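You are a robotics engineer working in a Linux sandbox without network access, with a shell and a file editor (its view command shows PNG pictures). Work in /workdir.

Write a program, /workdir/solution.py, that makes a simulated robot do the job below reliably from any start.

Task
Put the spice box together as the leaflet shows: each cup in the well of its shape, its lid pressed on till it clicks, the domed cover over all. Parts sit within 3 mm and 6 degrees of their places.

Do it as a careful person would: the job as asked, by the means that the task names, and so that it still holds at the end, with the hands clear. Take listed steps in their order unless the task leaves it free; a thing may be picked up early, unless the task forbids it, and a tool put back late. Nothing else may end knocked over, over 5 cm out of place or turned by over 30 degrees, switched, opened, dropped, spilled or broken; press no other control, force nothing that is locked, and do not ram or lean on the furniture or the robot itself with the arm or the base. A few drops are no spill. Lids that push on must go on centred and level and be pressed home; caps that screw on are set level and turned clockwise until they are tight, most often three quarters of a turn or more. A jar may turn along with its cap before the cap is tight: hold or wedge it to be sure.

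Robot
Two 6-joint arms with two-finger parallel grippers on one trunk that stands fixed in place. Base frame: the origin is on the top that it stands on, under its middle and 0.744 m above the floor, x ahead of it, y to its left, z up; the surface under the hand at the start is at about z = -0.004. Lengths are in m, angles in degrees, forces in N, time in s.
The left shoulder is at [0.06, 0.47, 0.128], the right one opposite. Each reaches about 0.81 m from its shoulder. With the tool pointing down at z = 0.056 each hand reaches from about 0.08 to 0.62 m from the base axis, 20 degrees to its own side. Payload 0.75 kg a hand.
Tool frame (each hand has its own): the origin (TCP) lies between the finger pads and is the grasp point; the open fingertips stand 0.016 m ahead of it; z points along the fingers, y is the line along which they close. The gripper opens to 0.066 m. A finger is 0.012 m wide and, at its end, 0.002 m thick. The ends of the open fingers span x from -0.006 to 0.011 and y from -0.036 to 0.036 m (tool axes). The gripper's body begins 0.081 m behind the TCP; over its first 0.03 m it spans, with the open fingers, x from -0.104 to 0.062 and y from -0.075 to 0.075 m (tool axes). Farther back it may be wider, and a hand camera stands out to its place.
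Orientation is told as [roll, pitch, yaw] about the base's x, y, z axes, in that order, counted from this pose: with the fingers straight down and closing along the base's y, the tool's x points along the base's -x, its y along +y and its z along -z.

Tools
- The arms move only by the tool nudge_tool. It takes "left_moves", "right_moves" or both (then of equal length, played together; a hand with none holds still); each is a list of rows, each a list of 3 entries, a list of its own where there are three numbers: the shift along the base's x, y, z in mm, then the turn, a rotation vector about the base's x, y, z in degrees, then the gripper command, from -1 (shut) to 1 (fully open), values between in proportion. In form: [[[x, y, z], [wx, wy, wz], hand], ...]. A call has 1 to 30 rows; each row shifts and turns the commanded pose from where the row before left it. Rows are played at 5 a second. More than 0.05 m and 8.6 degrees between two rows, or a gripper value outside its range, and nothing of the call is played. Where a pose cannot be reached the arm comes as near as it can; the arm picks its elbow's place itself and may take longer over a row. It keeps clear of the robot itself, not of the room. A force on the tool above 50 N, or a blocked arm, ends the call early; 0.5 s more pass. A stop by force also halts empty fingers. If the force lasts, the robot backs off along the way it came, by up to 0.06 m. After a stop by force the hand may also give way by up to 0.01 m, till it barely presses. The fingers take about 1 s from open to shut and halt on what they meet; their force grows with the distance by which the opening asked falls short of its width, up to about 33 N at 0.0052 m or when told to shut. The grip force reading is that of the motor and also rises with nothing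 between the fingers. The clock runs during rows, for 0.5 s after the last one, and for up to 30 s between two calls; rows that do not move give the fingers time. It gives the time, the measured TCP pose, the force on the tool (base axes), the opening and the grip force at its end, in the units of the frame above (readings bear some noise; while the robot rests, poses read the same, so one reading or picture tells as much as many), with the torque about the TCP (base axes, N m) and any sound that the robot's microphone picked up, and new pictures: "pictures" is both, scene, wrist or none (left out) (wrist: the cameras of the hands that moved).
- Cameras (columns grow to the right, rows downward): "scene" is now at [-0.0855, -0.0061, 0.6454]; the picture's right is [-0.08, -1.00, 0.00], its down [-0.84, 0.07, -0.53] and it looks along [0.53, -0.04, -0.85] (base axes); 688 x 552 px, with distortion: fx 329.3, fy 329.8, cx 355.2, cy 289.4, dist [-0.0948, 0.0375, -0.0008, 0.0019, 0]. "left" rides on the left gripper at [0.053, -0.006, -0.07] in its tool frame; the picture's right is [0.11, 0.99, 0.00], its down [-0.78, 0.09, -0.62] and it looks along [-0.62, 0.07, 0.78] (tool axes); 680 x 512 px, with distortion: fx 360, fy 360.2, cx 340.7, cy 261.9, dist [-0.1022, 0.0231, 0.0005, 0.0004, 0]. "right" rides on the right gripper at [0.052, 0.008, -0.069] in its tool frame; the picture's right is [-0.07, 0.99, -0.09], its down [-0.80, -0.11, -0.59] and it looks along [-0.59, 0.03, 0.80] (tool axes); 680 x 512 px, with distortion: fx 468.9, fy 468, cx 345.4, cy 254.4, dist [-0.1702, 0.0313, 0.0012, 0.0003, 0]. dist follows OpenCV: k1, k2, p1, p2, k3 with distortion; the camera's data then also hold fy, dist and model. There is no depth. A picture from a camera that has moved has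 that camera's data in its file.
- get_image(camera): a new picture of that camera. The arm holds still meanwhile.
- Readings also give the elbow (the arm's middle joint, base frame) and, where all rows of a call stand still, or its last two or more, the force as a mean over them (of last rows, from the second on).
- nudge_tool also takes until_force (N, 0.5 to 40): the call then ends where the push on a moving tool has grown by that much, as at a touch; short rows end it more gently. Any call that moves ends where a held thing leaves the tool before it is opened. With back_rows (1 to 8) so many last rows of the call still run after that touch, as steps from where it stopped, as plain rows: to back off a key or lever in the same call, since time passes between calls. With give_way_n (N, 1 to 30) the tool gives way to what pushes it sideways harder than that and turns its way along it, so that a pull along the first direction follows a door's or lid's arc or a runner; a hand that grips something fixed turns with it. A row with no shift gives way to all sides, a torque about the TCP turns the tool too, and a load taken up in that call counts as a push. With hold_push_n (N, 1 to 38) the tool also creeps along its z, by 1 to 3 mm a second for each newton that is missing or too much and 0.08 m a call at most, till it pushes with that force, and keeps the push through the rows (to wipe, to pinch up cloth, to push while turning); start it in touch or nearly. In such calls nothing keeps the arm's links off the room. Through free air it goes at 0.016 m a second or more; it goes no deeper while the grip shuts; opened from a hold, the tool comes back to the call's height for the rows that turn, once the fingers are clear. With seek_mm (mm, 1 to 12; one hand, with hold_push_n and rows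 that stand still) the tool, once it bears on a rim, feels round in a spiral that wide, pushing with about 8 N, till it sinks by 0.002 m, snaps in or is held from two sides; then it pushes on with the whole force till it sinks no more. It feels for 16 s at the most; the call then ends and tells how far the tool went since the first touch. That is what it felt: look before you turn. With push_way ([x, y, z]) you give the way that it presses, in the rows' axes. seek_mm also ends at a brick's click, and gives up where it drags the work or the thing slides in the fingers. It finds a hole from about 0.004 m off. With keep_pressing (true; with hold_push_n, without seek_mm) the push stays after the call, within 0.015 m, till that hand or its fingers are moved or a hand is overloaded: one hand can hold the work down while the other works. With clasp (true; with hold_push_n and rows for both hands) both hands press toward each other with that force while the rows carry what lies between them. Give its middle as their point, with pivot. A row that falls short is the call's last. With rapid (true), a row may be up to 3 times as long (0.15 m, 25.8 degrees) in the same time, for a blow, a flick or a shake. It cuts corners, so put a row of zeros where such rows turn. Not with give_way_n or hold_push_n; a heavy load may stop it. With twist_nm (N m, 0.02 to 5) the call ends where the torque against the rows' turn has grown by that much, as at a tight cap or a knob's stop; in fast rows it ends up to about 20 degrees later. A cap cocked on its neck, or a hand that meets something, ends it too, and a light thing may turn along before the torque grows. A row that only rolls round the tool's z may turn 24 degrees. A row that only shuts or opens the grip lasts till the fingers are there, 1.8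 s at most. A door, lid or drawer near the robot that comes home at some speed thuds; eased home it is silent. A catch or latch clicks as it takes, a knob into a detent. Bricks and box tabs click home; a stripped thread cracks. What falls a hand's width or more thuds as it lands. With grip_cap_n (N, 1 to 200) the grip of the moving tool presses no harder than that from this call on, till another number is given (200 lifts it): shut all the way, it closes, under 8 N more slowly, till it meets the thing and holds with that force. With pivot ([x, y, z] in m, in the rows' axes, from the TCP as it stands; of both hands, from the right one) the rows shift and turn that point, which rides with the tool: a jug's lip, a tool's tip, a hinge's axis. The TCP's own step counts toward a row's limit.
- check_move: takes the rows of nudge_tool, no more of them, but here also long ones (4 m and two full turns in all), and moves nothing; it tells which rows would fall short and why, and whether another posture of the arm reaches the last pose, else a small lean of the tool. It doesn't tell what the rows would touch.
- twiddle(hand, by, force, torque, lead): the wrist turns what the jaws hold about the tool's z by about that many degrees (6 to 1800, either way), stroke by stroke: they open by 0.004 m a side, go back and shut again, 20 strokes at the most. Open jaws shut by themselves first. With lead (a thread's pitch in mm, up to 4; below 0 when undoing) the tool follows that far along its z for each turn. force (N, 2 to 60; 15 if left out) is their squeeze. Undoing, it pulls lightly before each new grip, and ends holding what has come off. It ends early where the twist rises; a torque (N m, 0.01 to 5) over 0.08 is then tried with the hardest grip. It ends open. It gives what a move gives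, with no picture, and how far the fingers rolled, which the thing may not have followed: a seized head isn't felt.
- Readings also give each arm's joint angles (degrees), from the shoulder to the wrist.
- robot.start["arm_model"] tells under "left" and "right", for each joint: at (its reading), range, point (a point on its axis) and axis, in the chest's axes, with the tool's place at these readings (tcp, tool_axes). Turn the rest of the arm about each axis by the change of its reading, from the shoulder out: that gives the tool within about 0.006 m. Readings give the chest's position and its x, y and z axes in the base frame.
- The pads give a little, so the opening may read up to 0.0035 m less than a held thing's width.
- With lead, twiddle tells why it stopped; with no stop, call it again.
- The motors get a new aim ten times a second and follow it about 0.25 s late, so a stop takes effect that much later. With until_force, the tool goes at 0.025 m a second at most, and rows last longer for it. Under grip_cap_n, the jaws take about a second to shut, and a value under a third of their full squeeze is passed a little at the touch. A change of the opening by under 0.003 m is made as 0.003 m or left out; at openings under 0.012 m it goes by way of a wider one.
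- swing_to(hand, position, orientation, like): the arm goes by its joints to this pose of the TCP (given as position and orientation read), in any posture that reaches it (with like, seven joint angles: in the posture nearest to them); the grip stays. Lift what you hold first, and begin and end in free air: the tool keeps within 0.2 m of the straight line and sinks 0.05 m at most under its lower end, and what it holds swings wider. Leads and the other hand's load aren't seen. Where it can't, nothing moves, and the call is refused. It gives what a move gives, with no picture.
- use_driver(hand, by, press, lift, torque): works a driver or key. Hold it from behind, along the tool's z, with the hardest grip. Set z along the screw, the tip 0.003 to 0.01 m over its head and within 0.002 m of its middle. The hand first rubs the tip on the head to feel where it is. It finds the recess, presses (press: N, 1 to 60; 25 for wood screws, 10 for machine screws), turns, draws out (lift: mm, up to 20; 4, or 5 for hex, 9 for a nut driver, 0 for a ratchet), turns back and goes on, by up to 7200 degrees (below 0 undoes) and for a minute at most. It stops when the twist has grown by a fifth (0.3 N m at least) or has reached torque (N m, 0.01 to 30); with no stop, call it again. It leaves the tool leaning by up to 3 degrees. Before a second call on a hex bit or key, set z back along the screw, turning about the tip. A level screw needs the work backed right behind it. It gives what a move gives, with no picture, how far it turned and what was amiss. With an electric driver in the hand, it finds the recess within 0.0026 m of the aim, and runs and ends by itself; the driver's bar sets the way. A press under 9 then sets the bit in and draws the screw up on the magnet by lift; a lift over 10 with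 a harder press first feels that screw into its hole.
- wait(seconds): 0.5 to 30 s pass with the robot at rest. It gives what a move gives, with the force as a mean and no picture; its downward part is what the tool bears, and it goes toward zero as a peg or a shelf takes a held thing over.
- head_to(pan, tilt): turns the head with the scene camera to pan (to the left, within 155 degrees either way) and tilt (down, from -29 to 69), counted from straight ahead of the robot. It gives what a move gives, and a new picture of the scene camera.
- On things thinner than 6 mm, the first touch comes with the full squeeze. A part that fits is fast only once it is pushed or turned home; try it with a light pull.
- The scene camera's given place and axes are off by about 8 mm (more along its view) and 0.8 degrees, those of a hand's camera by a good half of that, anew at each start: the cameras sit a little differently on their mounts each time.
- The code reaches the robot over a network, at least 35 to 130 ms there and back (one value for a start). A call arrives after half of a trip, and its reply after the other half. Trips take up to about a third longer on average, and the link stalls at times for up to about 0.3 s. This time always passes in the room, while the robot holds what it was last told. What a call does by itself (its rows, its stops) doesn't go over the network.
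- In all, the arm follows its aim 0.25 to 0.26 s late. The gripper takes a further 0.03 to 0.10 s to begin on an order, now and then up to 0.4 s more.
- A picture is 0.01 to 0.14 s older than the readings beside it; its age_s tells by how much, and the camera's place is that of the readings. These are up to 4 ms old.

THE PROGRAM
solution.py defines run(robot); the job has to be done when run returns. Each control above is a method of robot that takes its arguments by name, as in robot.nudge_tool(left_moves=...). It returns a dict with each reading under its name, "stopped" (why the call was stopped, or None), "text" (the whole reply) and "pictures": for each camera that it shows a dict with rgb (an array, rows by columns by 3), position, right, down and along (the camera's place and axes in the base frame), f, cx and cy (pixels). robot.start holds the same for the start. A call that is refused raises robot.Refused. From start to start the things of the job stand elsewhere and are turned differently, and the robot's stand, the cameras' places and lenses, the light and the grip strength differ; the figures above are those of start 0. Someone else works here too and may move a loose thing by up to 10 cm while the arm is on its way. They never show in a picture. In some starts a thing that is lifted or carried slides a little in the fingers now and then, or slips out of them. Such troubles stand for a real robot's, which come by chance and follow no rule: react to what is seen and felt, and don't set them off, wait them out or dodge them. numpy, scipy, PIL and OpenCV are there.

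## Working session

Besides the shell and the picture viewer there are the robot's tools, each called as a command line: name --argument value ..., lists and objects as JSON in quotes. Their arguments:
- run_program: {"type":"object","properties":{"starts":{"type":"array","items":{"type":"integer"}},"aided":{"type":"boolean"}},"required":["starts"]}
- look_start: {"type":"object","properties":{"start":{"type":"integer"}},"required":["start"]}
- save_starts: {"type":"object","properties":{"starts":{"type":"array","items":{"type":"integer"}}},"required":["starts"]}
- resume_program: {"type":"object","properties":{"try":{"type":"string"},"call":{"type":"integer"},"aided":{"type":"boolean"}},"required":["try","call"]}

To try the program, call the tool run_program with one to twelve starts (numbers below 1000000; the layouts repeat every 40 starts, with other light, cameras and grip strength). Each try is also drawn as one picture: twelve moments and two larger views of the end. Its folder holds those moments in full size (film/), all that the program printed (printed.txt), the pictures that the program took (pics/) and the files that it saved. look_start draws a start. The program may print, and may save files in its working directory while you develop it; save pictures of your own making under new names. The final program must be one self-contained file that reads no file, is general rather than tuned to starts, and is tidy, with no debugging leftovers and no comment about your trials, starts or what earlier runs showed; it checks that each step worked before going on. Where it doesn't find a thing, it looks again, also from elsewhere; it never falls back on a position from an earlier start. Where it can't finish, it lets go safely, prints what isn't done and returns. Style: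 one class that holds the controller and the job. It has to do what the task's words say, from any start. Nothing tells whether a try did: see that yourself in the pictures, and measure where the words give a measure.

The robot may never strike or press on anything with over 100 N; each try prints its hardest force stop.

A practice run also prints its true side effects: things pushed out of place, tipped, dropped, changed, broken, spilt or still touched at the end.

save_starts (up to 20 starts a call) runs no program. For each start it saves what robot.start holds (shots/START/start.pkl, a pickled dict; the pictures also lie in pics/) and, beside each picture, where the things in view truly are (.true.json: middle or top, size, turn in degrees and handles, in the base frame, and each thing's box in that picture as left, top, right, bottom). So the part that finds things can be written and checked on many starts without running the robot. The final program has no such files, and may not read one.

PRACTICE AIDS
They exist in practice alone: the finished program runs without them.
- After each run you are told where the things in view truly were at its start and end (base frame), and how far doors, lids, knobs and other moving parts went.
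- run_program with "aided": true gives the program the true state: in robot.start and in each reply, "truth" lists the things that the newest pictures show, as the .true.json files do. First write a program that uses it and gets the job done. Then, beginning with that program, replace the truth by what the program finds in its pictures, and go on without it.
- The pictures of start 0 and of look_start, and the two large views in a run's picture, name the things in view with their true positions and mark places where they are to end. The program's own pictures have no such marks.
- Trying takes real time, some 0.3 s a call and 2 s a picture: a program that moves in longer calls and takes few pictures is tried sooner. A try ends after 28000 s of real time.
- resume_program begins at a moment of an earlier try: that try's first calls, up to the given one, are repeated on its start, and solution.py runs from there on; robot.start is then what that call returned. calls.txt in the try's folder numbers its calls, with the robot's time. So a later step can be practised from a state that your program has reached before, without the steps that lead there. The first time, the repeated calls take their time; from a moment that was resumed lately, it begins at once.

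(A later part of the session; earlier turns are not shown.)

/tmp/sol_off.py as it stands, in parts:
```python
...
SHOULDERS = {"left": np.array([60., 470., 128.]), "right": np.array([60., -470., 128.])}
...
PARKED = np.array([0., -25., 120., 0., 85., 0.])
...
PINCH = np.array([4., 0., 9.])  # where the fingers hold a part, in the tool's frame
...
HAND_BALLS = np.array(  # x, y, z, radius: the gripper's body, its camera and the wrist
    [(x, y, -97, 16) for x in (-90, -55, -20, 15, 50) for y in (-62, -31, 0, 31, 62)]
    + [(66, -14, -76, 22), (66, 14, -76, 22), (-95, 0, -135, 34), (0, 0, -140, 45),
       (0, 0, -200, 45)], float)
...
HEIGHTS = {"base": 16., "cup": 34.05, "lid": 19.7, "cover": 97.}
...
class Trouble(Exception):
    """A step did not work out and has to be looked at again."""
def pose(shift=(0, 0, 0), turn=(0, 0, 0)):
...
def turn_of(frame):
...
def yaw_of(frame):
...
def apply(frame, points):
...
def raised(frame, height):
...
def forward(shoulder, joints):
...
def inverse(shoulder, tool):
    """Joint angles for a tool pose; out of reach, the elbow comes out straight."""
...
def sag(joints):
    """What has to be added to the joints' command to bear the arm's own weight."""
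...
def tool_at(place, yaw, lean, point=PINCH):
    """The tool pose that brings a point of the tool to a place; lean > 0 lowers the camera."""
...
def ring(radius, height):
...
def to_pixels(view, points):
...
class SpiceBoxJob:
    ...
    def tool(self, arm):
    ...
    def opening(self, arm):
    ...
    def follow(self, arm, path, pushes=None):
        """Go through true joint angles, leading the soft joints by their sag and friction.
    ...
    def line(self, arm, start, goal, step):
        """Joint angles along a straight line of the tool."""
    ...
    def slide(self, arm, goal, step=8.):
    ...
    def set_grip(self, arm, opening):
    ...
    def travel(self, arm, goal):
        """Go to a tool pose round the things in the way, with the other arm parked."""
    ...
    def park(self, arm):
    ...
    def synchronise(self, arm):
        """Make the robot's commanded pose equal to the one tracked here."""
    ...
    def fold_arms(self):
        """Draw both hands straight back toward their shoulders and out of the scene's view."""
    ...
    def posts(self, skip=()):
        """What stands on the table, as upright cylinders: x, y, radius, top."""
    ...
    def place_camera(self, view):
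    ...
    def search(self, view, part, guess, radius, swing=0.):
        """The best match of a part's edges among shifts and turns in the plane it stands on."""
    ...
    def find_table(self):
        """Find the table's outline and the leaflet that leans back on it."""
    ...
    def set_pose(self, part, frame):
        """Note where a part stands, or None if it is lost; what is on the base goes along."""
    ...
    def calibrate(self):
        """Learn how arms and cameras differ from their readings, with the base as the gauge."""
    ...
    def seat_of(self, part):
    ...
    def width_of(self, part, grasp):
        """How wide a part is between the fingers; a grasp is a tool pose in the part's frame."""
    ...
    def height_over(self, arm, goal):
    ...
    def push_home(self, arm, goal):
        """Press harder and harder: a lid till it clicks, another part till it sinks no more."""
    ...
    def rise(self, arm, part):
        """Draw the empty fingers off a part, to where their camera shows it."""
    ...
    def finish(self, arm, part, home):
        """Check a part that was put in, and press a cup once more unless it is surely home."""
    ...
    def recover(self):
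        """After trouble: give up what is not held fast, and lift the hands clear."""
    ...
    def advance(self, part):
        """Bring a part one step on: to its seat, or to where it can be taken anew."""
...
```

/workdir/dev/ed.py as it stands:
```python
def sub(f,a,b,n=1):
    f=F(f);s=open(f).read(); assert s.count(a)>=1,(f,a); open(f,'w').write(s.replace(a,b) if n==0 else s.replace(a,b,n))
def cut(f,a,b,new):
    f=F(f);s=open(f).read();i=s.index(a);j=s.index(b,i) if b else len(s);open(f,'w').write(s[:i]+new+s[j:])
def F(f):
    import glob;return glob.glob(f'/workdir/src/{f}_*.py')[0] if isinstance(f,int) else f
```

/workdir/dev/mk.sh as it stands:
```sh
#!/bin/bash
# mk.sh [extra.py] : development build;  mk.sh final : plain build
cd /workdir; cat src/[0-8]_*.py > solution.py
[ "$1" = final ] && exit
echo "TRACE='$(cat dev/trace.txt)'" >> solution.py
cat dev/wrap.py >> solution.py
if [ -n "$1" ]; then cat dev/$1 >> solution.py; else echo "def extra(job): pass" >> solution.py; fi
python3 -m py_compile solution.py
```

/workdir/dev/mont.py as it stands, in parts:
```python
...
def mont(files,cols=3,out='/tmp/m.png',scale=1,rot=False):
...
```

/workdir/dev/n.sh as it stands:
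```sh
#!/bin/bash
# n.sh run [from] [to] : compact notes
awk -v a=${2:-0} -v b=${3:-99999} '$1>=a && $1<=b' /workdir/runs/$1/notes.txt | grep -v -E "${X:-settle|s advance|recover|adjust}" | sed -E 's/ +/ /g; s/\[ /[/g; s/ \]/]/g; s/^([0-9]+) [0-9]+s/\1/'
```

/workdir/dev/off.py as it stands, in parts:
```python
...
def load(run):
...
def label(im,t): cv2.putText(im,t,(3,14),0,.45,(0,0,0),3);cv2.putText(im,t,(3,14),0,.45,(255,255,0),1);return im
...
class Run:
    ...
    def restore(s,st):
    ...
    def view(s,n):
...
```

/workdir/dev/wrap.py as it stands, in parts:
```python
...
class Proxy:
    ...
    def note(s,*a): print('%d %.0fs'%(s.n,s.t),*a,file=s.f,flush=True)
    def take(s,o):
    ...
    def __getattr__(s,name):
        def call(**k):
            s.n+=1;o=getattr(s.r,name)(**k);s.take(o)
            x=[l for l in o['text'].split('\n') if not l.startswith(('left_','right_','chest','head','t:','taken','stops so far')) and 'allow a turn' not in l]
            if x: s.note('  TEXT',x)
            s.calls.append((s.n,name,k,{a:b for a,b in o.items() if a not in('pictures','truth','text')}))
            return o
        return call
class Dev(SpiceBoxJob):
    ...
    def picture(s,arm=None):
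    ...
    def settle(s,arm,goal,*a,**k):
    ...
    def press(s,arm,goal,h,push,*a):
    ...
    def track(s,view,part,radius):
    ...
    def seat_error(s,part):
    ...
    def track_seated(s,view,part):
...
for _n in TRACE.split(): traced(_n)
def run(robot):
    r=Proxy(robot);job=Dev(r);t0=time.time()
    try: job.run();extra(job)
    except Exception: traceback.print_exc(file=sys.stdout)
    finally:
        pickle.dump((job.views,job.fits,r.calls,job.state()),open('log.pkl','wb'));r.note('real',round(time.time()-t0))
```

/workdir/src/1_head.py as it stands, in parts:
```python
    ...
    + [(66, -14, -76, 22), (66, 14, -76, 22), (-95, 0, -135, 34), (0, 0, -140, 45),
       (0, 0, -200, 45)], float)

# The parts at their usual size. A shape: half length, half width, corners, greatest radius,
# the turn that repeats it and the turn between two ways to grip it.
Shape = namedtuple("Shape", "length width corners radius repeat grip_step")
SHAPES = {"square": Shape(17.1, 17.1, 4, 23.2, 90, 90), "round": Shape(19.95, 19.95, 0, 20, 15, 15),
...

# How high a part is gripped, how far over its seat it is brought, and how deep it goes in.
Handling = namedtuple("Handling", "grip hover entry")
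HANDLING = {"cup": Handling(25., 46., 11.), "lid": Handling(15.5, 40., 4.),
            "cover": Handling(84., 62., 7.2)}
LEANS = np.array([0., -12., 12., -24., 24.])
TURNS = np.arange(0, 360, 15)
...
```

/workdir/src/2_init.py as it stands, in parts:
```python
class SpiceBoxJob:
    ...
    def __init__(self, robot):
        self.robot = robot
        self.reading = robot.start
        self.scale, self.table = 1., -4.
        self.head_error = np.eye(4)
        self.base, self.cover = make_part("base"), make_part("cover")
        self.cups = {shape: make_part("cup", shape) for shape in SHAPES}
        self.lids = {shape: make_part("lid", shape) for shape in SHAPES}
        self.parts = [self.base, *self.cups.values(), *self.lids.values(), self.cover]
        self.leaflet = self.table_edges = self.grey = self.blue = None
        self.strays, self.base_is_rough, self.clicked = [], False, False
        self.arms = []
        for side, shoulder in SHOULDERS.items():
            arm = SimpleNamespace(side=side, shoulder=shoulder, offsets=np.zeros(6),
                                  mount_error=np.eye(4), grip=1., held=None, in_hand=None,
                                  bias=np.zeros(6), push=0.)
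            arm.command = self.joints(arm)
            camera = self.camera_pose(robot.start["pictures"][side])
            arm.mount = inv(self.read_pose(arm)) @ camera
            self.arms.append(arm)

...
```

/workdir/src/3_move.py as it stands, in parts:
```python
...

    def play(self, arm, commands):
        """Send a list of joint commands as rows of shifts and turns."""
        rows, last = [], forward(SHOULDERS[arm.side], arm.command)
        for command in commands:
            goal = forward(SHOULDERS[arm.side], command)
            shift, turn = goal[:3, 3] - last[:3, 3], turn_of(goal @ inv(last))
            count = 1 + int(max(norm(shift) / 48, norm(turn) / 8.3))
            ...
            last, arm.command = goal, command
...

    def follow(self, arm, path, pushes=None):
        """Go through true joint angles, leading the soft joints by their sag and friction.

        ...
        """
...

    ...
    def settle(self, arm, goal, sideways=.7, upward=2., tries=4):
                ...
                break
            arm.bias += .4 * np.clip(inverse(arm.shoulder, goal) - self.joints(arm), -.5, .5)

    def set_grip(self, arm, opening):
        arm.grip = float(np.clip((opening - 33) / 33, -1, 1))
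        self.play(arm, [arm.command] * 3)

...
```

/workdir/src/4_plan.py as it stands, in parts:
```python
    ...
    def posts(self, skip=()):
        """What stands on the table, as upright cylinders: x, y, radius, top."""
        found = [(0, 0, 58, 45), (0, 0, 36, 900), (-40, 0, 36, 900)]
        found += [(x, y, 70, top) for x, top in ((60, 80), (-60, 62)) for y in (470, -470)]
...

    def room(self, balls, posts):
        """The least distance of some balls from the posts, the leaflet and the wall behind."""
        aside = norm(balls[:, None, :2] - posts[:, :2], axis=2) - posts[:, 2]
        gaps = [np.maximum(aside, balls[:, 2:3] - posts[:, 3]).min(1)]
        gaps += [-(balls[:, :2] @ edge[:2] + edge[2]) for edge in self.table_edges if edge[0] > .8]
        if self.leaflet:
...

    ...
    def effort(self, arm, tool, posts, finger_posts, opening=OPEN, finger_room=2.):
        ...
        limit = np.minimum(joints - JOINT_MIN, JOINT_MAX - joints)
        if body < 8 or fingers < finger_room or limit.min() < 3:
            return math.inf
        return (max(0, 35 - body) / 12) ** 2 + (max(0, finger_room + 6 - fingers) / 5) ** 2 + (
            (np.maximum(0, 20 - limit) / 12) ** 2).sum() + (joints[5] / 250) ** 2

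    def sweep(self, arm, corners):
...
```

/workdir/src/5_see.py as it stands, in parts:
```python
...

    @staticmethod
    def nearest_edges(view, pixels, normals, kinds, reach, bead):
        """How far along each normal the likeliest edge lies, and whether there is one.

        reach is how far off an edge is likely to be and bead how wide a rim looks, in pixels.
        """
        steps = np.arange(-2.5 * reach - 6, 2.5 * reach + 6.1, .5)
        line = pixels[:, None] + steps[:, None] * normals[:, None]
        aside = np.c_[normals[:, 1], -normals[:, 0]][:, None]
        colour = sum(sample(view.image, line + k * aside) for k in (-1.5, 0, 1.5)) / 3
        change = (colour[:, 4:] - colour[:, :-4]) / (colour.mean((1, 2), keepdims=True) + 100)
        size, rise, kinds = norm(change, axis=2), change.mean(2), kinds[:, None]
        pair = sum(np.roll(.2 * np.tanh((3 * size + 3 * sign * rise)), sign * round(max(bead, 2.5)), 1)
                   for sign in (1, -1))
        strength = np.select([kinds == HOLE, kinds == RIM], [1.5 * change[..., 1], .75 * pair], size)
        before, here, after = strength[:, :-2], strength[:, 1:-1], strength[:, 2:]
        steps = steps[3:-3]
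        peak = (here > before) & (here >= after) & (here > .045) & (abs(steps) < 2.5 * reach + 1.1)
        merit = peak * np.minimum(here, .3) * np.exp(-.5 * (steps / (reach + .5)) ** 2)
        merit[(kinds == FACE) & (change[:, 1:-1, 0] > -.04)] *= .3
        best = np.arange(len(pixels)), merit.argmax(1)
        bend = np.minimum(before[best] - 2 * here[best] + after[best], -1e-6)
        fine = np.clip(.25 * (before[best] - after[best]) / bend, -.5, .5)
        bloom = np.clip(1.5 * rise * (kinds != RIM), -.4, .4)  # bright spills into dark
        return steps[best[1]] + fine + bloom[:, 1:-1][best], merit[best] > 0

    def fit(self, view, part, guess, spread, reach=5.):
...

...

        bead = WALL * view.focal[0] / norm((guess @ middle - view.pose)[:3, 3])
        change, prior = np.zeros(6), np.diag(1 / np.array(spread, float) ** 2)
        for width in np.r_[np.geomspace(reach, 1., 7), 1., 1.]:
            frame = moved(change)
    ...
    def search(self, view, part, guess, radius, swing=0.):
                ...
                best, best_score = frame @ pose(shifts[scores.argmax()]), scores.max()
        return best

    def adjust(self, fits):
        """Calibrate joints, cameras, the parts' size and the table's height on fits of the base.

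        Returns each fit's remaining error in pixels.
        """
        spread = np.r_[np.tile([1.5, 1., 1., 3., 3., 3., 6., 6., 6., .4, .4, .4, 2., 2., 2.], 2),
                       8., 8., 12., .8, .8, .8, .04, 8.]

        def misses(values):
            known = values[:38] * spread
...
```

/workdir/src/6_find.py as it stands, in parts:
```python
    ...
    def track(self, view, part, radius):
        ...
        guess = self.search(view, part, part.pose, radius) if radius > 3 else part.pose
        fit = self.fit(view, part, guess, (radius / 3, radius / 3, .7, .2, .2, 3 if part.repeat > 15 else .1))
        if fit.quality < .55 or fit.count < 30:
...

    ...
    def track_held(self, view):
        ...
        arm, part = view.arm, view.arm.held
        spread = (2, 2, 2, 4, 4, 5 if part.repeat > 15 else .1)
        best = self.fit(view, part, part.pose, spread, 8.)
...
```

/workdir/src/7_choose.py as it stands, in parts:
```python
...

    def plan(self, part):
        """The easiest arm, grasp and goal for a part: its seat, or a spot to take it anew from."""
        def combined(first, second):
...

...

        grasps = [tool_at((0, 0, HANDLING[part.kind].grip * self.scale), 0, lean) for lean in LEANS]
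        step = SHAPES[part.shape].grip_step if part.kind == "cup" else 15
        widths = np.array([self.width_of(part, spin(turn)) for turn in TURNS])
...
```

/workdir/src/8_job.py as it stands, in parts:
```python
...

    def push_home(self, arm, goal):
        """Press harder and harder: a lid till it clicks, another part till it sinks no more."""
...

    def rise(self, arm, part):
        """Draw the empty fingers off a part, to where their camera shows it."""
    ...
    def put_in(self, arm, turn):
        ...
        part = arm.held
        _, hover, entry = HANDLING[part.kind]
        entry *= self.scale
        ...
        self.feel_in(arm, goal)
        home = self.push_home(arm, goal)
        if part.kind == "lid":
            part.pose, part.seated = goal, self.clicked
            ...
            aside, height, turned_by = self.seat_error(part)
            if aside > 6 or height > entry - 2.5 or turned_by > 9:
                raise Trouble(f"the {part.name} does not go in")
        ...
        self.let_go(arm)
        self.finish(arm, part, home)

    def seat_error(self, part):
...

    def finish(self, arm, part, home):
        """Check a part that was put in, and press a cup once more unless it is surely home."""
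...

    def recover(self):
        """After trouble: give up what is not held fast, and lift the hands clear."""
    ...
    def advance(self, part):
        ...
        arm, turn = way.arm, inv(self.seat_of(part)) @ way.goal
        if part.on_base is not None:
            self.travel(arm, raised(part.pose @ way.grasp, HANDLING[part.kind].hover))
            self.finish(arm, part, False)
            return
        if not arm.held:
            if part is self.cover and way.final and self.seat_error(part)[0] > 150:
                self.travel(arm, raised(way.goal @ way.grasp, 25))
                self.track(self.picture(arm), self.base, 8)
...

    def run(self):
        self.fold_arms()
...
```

View /tmp/m.png

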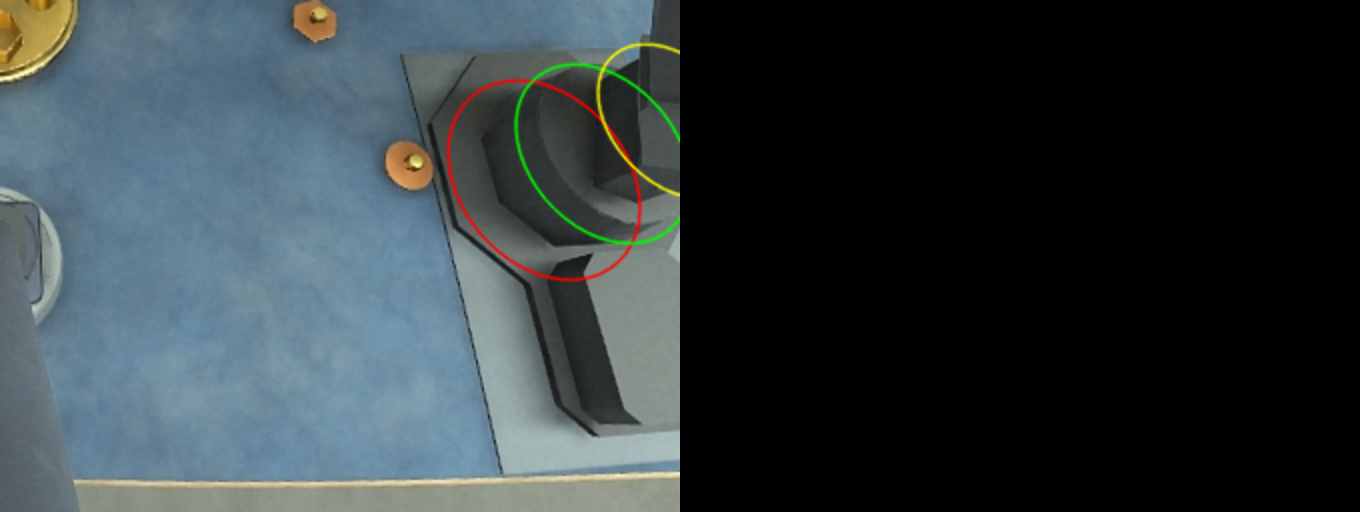

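```bash
cd /workdir/dev; sed -i '/matplotlib/d; /^fig,ax/,$d' p2.py; cat >> p2.py <<'EOF'
ims=[]
for w in D:
    im=np.full((480,740,3),255,np.uint8)
    for r in range(40,280,20): y=int(470-(r-30)*2);cv2.line(im,(0,y),(740,y),(220,220,220));cv2.putText(im,str(r),(0,y),0,.35,(0,0,0))
    for X,r,yaw,lean,z,az in D[w]:
        c=cv2.applyColorMap(np.array([[128+lean*3.4]],np.uint8),cv2.COLORMAP_JET)[0,0,::-1].tolist()
        cv2.circle(im,(int(10+yaw*2),int(470-(r-30)*2)),int(3+z/30),c,-1 if z<60 else 2)
    ims.append(label(im,w))
mont(ims,2)
EOF
python3 p2.py
```

```text
Counter({('mast', "the arm would meet the robot's body"): 156, ('mount', "the arm would meet the robot's body"): 128, ('mount', 'every row is in reach'): 53, ('mast', 'every row is in reach'): 11, ('mast', 'joint 6 at its end (1 is at the shoulder)'): 3})
```

View /tmp/m.png

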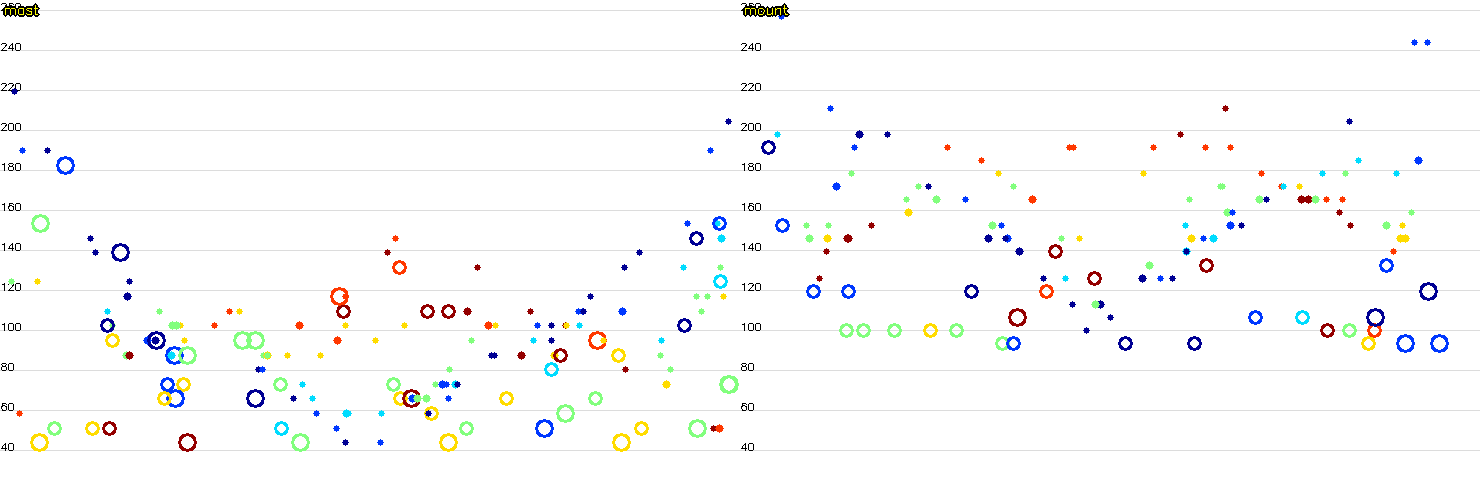

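```bash
cd /workdir/dev; cat > p3.py <<'EOF'
from off import *
D=pickle.load(open('/tmp/D.pkl','rb'))
F=np.array([(x, sign * (33 + radius), z, radius) for sign in (1, -1) for x, z, radius in ((0, 14, 2), (8, 14, 2), (3, 0, 5), (3, -18, 10),(2, -45, 18))], float)
B=np.vstack([HAND_BALLS,F])
def box(P,lo,hi):
    d=np.maximum(lo-P,P-hi);return norm(np.maximum(d,0),axis=1)+np.minimum(d.max(1),0)
def f_mount(p,full=False):
    out=[]
    for X,*_ in D['mount']:
        g=box(apply(X,B[:,:3])-(60,-470,0),np.array([-200,-p[1],-50]),p[:3])-B[:,3];out.append((g.min(),g.argmin()))
    return np.array(out) if full else np.array(out)[:,0]
r=least_squares(f_mount,[102,102,80],loss='soft_l1',f_scale=3);print(r.x,np.percentile(r.fun,[0,5,25,50,75,95,100]))
o=f_mount(r.x,True)
for k in np.argsort(-o[:,0])[:12]: print(o[k],np.array(D['mount'][k][1:]).round(),B[int(o[k,1])])
for k in np.argsort(o[:,0])[:4]: print(o[k],np.array(D['mount'][k][1:]).round(),B[int(o[k,1])])
def f_mast(p,full=False):
    out=[]
    for X,*_ in D['mast']:
        P=apply(X,B[:,:3]);g=np.minimum(np.maximum(norm(P[:,:2]-(p[0],0),axis=1)-p[1],P[:,2]-p[2]),np.maximum(norm(P[:,:2],axis=1)-p[3],P[:,2]-p[4]))-B[:,3];out.append((g.min(),g.argmin()))
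    return np.array(out) if full else np.array(out)[:,0]
r=least_squares(f_mast,[0,15,200,45,15],loss='soft_l1',f_scale=3);print(r.x,np.percentile(r.fun,[0,5,25,50,75,95,100]))
o=f_mast(r.x,True)
for k in np.argsort(-o[:,0])[:12]: print(o[k],np.array(D['mast'][k][1:]).round(),B[int(o[k,1])])
for k in np.argsort(o[:,0])[:6]: print(o[k],np.array(D['mast'][k][1:]).round(),B[int(o[k,1])])
EOF
python3 p3.py
```

```text
[96.12 95.68 92.13] [-37.52 -18.2   -7.05  -0.01   7.17  19.07  59.68]
[59.68 30.  ] [ 93. 328. -24. 160.   5.] [ 0. 35. 14.  2.]
[59.68 30.  ] [ 93. 345. -24. 160.  35.] [ 0. 35. 14.  2.]
[59.48 36.  ] [106. 134.  36. 160.  92.] [  8. -35.  14.   2.]
[59.48 30.  ] [119. 339. -36. 160.  58.] [ 0. 35. 14.  2.]
[59.48 30.  ] [106. 313. -36. 160.  56.] [ 0. 35. 14.  2.]
[22.38  0.  ] [191.   9. -36. 100.  56.] [-90. -62. -97.  16.]
[19.08 34.  ] [178. 298.  -0.  25. 107.] [  2.  51. -45.  18.]
[19.05 34.  ] [165. 296.  24.  25. 118.] [  2.  51. -45.  18.]
[18.65 34.  ] [146. 328.  12.  50.   7.] [  2.  51. -45.  18.]
[17.71 34.  ] [146. 325.  12.  50.   9.] [  2.  51. -45.  18.]
[15.16 34.  ] [139. 218. -12.  50.  71.] [  2.  51. -45.  18.]
[15.12 35.  ] [152.  16. -24. 100.  38.] [  0. -35.  14.   2.]
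[-37.52   0.  ] [211.  40. -24.  12.  57.] [-90. -62. -97.  16.]
[-24.52   4.  ] [244. 339. -24.  25.  44.] [-90.  62. -97.  16.]
[-24.52   0.  ] [191.  52. -24.  25.  18.] [-90. -62. -97.  16.]
[-24.41  24.  ] [198. 215.  36.  25.  23.] [ 50.  62. -97.  16.]
[-21.4    8.45 203.18  48.13  51.16] [-23.38 -17.45  -5.08   0.31   5.04  19.8   49.49]
[49.49 11.  ] [ 44.  15.  12. 160. -15.] [-20. -31. -97.  16.]
[46.82  1.  ] [ 73. 360.  -0. 160. -39.] [-90. -31. -97.  16.]
[46.82  0.  ] [ 73. 359.  -0. 160.   7.] [-90. -62. -97.  16.]
[46.82  0.  ] [ 153.   15.   -0.  160. -118.] [-90. -62. -97.  16.]
[44.87 34.  ] [ 51. 344.  -0. 160. -10.] [  2.  51. -45.  18.]
[25.71 34.  ] [  95.  294.   24.  160. -112.] [  2.  51. -45.  18.]
[21.83  1.  ] [ 51.  50.  36. 100. -98.] [-90. -31. -97.  16.]
[20.03 39.  ] [  95.  123.   -0.  160. -110.] [  2. -51. -45.  18.]
[19.73 36.  ] [  66.  123.  -36.  160. -100.] [  8. -35.  14.   2.]
[17.01 39.  ] [  95.  116.   -0.  160. -108.] [  2. -51. -45.  18.]
[16.83 39.  ] [ 95.  73. -36. 160. -71.] [  2. -51. -45.  18.]
[16.45  2.  ] [190. 350. -24.  25.   1.] [-90.   0. -97.  16.]
[-23.38  26.  ] [ 66. 195.  12. 100. -15.] [ 66.  14. -76.  22.]
[-22.3   0. ] [146.  40. -36.  12. -45.] [-90. -62. -97.  16.]
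[-22.22  29.  ] [139. 189.  36.  25. -60.] [   0.    0. -200.   45.]
[-19.96  25.  ] [  58.  186.  -12.   12. -108.] [ 66. -14. -76.  22.]
[-19.9  25. ] [  73.  192.   -0.  100. -106.] [ 66. -14. -76.  22.]
[-19.89  24.  ] [109. 219.  36. 100. -67.] [ 50.  62. -97.  16.]
```

```bash
cd /workdir/dev; cat > q.py <<'EOF'
from off import *
R=Run('014_start3');job=R.job
ims=[]
def draw(v,im,P,c):
    if apply(inv(v.pose),P)[:,2].min()<20: return
    u=to_pixels(v,P);cv2.polylines(im,[np.round(u*16).astype(np.int32)],True,c,1,cv2.LINE_AA,4)
cands=[]
for n in sorted(R.V):
    d=R.V[n][0];v=SimpleNamespace(**d)
    p=np.array([[0,0,70.]]);l=apply(inv(v.pose),p)[0];u=to_pixels(v,p)[0]
    if d['arm'] and l[2]>50 and 40<u[0]<640 and 30<u[1]<480: cands.append((round(norm(l)),n,d['arm'],v.pose[:3,3].round()))
print(cands)
for n in [c[1] for c in cands][-5:]+[max(n for n in R.V if not R.V[n][0]['arm'])]:
    v=R.view(n);R.restore(R.end);job.place_camera(v);im=v.rgb.copy()
    for r,z,c in((50,0,(255,0,0)),(20,50,(0,255,0)),(20,100,(255,255,0)),(20,150,(0,255,255))): draw(v,im,ring(r,z),c)
    ims.append(im[::-1,::-1].copy() if v.arm else cv2.resize(im[296:552,178:518],None,fx=2,fy=2))
mont(ims,3,scale=.75)
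EOF
python3 q.py
```

```text
[(347, 13, 'left', array([ -8., 333., 166.])), (273, 17, 'left', array([ 78., 237., 181.])), (395, 19, 'left', array([189., 333., 167.])), (254, 241, 'right', array([  20., -233.,  168.]))]
```

View /tmp/m.png

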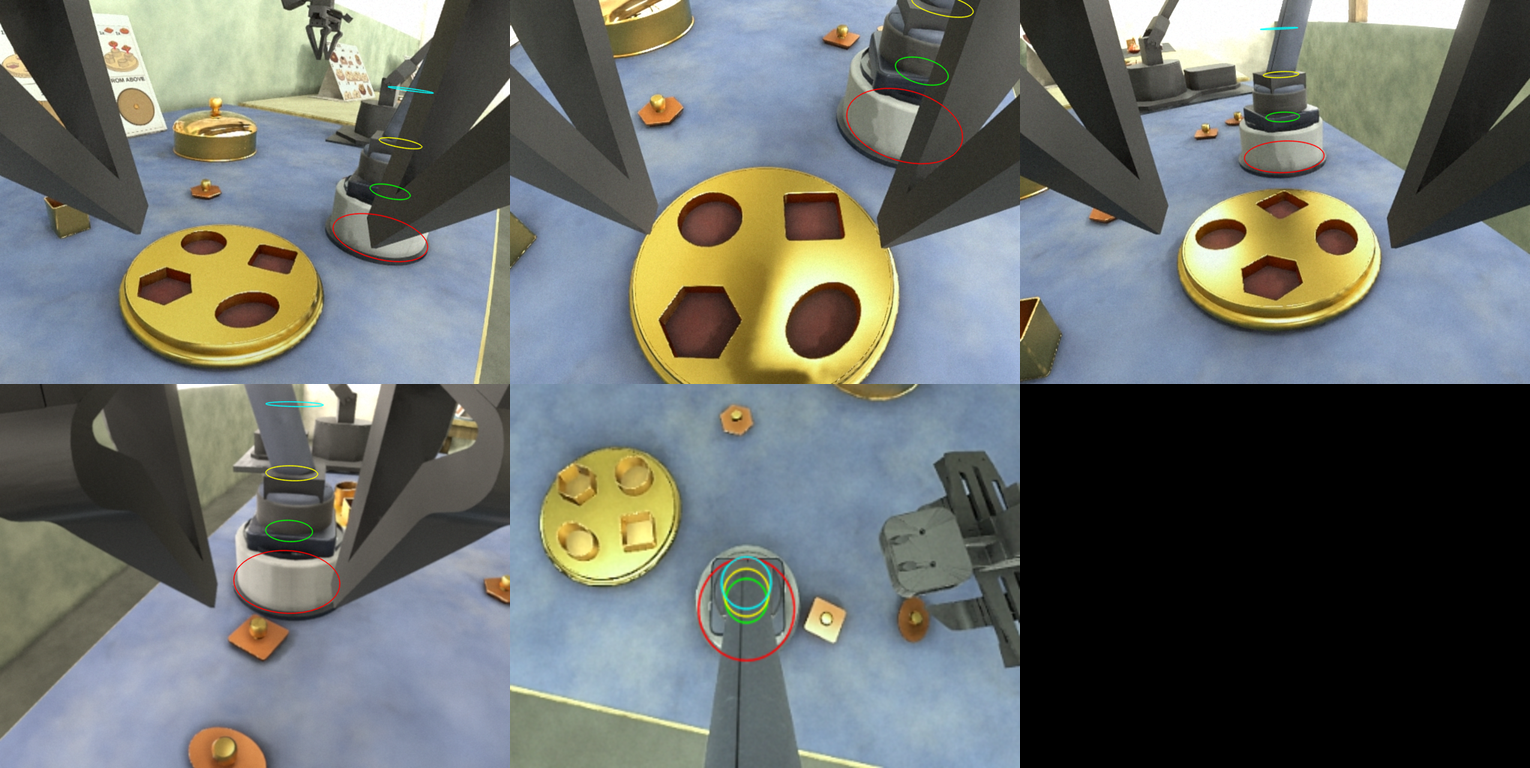

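```bash
cd /workdir/dev && grep -A12 "PLAN cover" ../runs/014_start[12]/notes.txt >/dev/null; for s in 1 2; do ./n.sh 014_start$s | tail -12 | grep -E "press|seat"; done; ./n.sh 014_start3 | grep -B3 -A3 "no free"; python3 - <<'EOF'
from ed import *
sub(1,'''# How high a part is gripped, how far over its seat it is brought, and how deep it goes in.
Handling = namedtuple("Handling", "grip hover entry")
HANDLING = {"cup": Handling(25., 46., 11.), "lid": Handling(15.5, 40., 4.),
            "cover": Handling(84., 62., 7.2)}
LEANS = np.array([0., -12., 12., -24., 24.])''','''# How high a part is gripped, how far over its seat it is brought, how deep it goes in, and the
# forces in N with which the grip pushes it there.
Handling = namedtuple("Handling", "grip hover entry pushes")
HANDLING = {"cup": Handling(24., 46., 11., (11,)),
            "lid": Handling(15.5, 40., 4., (10, 17, 24, 30, 35, 38)),
            "cover": Handling(84., 62., 7.2, (10,))}
LEANS = np.array([0., -12., 12., -24., 24., -36., 36.])''')
sub(1,'''       (0, 0, -200, 45)], float)
''','''       (0, 0, -200, 45)], float)
MAST = [(0, 0, 54, 44), (0, 0, 44, 56), (0, 0, 33, 100), (-5, 0, 20, 160), (-25, 0, 20, 240),
        (-50, 0, 22, 340), (-80, 0, 25, 900)]  # x, y, radius, top
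ARM_FOOT = np.array([160., 372., 92.])  # the front, inner, upper corner of an arm's foot
''')
cut(4,"        found = [(0, 0, 58, 45)","        held =","        found = MAST + [(*spot[:2], 30, self.table + 45) for spot in self.strays]\n")
sub(4,'''from the posts, the leaflet and the wall behind."""''','''from posts, the arms' feet, leaflet and wall."""''')
sub(4,'''        gaps = [np.maximum(aside, balls[:, 2:3] - posts[:, 3]).min(1)]
''','''        off_foot = (np.c_[balls[:, 0], abs(balls[:, 1]), balls[:, 2]] - ARM_FOOT) * (1, -1, 1)
        gaps = [np.maximum(aside, balls[:, 2:3] - posts[:, 3]).min(1),
                norm(np.maximum(off_foot, 0), axis=1) + np.minimum(off_foot.max(1), 0)]
''')
sub(4,'''        if body < 8 or fingers < finger_room or limit.min() < 3:
            return math.inf
        return (max(0, 35 - body) / 12) ** 2 + (max(0, finger_room + 6 - fingers) / 5) ** 2 + (
            (np.maximum(0, 20 - limit) / 12) ** 2).sum() + (joints[5] / 250) ** 2
''','''        refused = any(abs(joints - posture).max() < 4 for posture in arm.refused)
        if body < 8 or fingers < finger_room or limit.min() < 3 or refused:
            return math.inf
        strains = np.r_[(35 - body) / 12, (finger_room + 6 - fingers) / 5, (20 - limit) / 12,
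                        abs(joints[5]) / 250, abs(joints - arm.command)[[0, 5]] / (90, 250)]
        return (np.maximum(strains, 0) ** 2).sum()

    def vet(self, arm, tool):
        """Ask the robot whether it would go to a tool pose, and remember a refusal."""
        joints = inverse(arm.shoulder, tool)
        folded = np.r_[joints[0], PARKED[1:3], joints[3:]]
        commands = np.vstack([np.linspace(a, b, 5)[1:] for a, b in (
            (arm.command, folded), (folded, joints - arm.offsets + sag(joints)))])
        rows = [[shift.tolist(), turn.tolist(), arm.grip] for shift, turn in self.steps(arm, commands)]
        short = re.search(r"fall short: row ([\\d, ]+)",
                          self.robot.check_move(**{arm.side + "_moves": rows})["text"])
        if short and str(len(rows)) in re.findall(r"\\d+", short[1]):
            arm.refused.append(joints)
            return False
        return True
''')
sub(2,"bias=np.zeros(6), push=0.)","bias=np.zeros(6), push=0., refused=[])")
cut(3,"    def play","    def follow",'''    @staticmethod
    def steps(arm, commands):
        """The tool's shift and turn from each joint command to the next."""
        tools = [forward(SHOULDERS[arm.side], command) for command in (arm.command, *commands)]
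        return [((b - a)[:3, 3], turn_of(b @ inv(a))) for a, b in zip(tools, tools[1:])]

    def play(self, arm, commands):
        """Send a list of joint commands as rows of shifts and turns, and listen for a click."""
        rows = []
        for shift, turn in self.steps(arm, commands):
            count = 1 + int(max(norm(shift) / 48, norm(turn) / 8.3))
            rows += [[(shift / count).tolist(), (turn / count).tolist(), arm.grip]] * count
        arm.command, fell_short = commands[-1], False
        for first in range(0, len(rows), 30):
            self.reading = self.robot.nudge_tool(**{arm.side + "_moves": rows[first:first + 30]})
            self.clicked |= bool(re.search("heard:.*(snap|click)", self.reading["text"]))
            fell_short |= "out of reach" in self.reading["text"]
            if self.reading["stopped"]:
                break
        if self.reading["stopped"] or fell_short:
            arm.command, arm.push = self.joints(arm) - arm.offsets, 0.
            if self.reading["stopped"]:
                raise Trouble(self.reading["stopped"])
            self.synchronise(arm)

''')
sub(3,'''                break
            arm.bias += .4 * np.clip(inverse(arm.shoulder, goal) - self.joints(arm), -.5, .5)
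''','''                return
            arm.bias += .4 * np.clip(inverse(arm.shoulder, goal) - self.joints(arm), -.5, .5)
        if norm(miss) > 7:
            raise Trouble(f"the {arm.side} hand does not get where it should")
''')
sub(7,'''    def plan(self, part):
        """The easiest arm''','''    def easiest_way(self, part):
        """The easiest arm''')
sub(7,"        grasps = [tool_at((0, 0, HANDLING[part.kind].grip * self.scale), 0, lean) for lean in LEANS]\n",
"        grip = HANDLING[part.kind].grip * self.scale\n        grasps = [tool_at((0, 0, grip + abs(lean) / 36), 0, lean) for lean in LEANS]\n")
sub(7,'''        return best
''','''        return best

    def plan(self, part):
        """The easiest way with a part that the robot agrees to."""
        while True:
            way = self.easiest_way(part)
            places = [way.goal] if way.arm.held else [part.pose, way.goal]
            if all(self.vet(way.arm, raised(place @ way.grasp, height))
                   for place in places for height in (0, HANDLING[part.kind].hover)):
                return way
''')
cut(8,"    def push_home","    def rise",'''    def push_home(self, arm, goal, pushes):
        """Press with growing forces, till there is a click or the greatest gains nothing more."""
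        for push in pushes:
            if self.clicked:
                break
            before = self.height_over(arm, goal)
            self.press(arm, goal, before - 2, push)
            if push == pushes[-1] and self.height_over(arm, goal) > before - .5:
                break
        self.ease_off(arm)

    def ease_off(self, arm):
        self.follow(arm, [self.joints(arm)] * 2, [arm.push / 2, 0.])

    def press_cup(self, arm, cup):
        """Press a cup that stands in its well home, with the fingertips wedged in its mouth."""
        def tool_in(frame):
            mouth = (frame @ pose((0, 0, HEIGHTS["cup"] * self.scale)))[:3, 3]
            return pose(mouth, turn_of(self.tool(arm))) @ pose(-PINCH)

        self.look_over(arm, cup)
        seat = self.seat_of(cup)
        arm.in_hand, self.clicked = inv(tool_in(seat)) @ seat, False
        self.set_grip(arm, self.width_of(cup, inv(arm.in_hand)) - 14)
        self.settle(arm, raised(tool_in(cup.pose), 11), 1., 2.)
        self.slide(arm, raised(tool_in(cup.pose), 2), 3.)
        self.push_home(arm, seat, (8, 20, 30, 37, 37, 37))
        self.set_grip(arm, self.opening(arm) - 5)
        self.rise(arm, cup)
        cup.on_base = inv(self.base.pose) @ pose(seat[:3, 3], (0, 0, yaw_of(cup.pose)))

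''')
sub(8,"        home = self.push_home(arm, goal)\n","        self.push_home(arm, goal, pushes)\n")
sub(8,"_, hover, entry = HANDLING[part.kind]","_, hover, entry, pushes = HANDLING[part.kind]")
sub(8,"        self.finish(arm, part, home)\n",'''        if part.kind != "cup":
            self.check_seated(arm, part)
''')
sub(8,"if aside > 6 or height > entry - 2.5 or turned_by > 9:","if aside > 6 or height > (2.5 if part is self.cover else entry - 1) or turned_by > 9:")
cut(8,"    def finish","    def recover",'''    def look_over(self, arm, part):
        """Measure a part that was put in; one that has gone astray is to be taken anew."""
        view = self.picture(arm)
        if part is not self.cover:
            self.track(view, self.base, 8)
        fit = self.fit(view, part, part.pose, (2, 2, 2, 3, 3, 4), 8.)
        part.pose, part.on_base = fit.pose, inv(self.base.pose) @ fit.pose
        aside, _, turned_by = self.seat_error(part)
        if not part.seated and (fit.quality < .55 or aside > 6 or turned_by > 11):
            part.on_base = None
            self.set_pose(part, None if fit.quality < .55 else fit.pose)
            raise Trouble(f"the {part.name} has not stayed in its place")
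        return view

    def check_seated(self, arm, part):
        view = self.look_over(arm, part)
        _, height, turned_by = self.seat_error(part)
        if not part.seated and (height > 2.4 or turned_by > 4):
            if part is self.cover:
                part.on_base = None
            raise Trouble(f"the {part.name} is not quite home")
        part.seated = True
        self.track_seated(view, part)

''')
cut(8,"        if part.on_base is not None:\n            self.travel","        if not arm.held:",'''        if part.on_base is not None:
            self.travel(arm, raised(part.pose @ way.grasp, HANDLING[part.kind].hover) @ pose((10, 0, 0)))
            if part.kind == "cup":
                self.press_cup(arm, part)
            self.check_seated(arm, part)
            return
''')
cut(8,"    def run(self)","def run(robot)",'''    def survey(self):
        for arm in self.arms:
            self.park(arm)
        self.calibrate()
        self.find_table()

    def install(self, part):
        for _ in range(6):
            if part.seated:
                return
            self.advance(part)
        raise Trouble(f"the {part.name} gets no nearer to its place")

    def attempt(self, step, *arguments):
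        """Do a step, recovering from trouble and trying again. Returns whether it worked."""
        for tries in range(7):
            try:
                if tries:
                    self.recover()
                step(*arguments)
                return True
            except (Trouble, self.robot.Refused) as trouble:
                print(trouble)
        return False

    def withdraw(self):
        for arm in self.arms:
            self.park(arm)

    def run(self):
        self.fold_arms()
        self.robot.head_to(pan=0, tilt=60)
        self.find_table()
        if self.attempt(self.survey):
            all(self.attempt(self.install, part) for part in self.parts[1:])
        self.attempt(self.withdraw)
        print("not done:", [part.name for part in self.parts[1:] if not part.seated])


''')
sub(5,"        change, prior = np.zeros(6), np.diag(1 / np.array(spread, float) ** 2)\n",
"        spread = np.array(spread) * (1, 1, 1, 1, 1, 1 if part.repeat > 15 else .02)\n        change, prior = np.zeros(6), np.diag(1 / spread ** 2)\n")
sub(6,"3 if part.repeat > 15 else .1","3");sub(6,"5 if part.repeat > 15 else .1","5")
sub('/workdir/dev/wrap.py',"            s.n+=1;o=getattr(s.r,name)(**k);s.take(o)\n","            s.n+=1;o=getattr(s.r,name)(**k);s.take(o)\n            if name=='check_move':\n                if 'short' in o['text']: s.note('  CHECK',o['text'][:130])\n                return o\n")
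EOF
cd ..; echo "recover press_cup set_down advance survey" > dev/trace.txt; dev/mk.sh
```

```text
444 press 6.0 0 [0.6 -0.1 2.8] [-0.1 -0.1 0.1] F [1.8 1. 5.]
445 press 10 [1. -0.2 1.2] [0.1 -0.2 0.1] F [6.4 6.3 13.5]
446 press 15 [0.7 -0.4 1.2] [-0.1 -0.1 0.1] F [-4.3 -9.2 11.5]
448 seat put_in q0.84 [1.6 0.6 0.8]
453 seat finish q0.85 [2.6 -1.1 0.8]
430 press 6.0 0 [-0.4 -1.3 3.3] [-0.2 0.2 0.1] F [5.4 7. -1.7]
431 press 10 [-0.3 -0.8 0.2] [-0.1 0.1 -0.4] F [9. 8.8 6.2]
432 press 15 [-0.5 -1.1 0.2] [-0.3 0.2 -0.2] F [-5.3 -7.9 11.7]
434 seat put_in q0.87 [0.6 -0. 0.2]
439 seat finish q0.90 [0.5 -0.4 0.4]
55 !! advance no free way for the right arm
79 PLAN square cup left e1.7 lean-12 final [282. 160.2] [72.5 116.] 0.2s
82 track square cup q0.88/157 [-0.5 0.4 0.1] [-0.2 -0.5 -0.] z2.0
84 track square cup q0.92/163 [-0. -0.6 -0.2] [-0.2 -0.5 -0.1] z1.8
```

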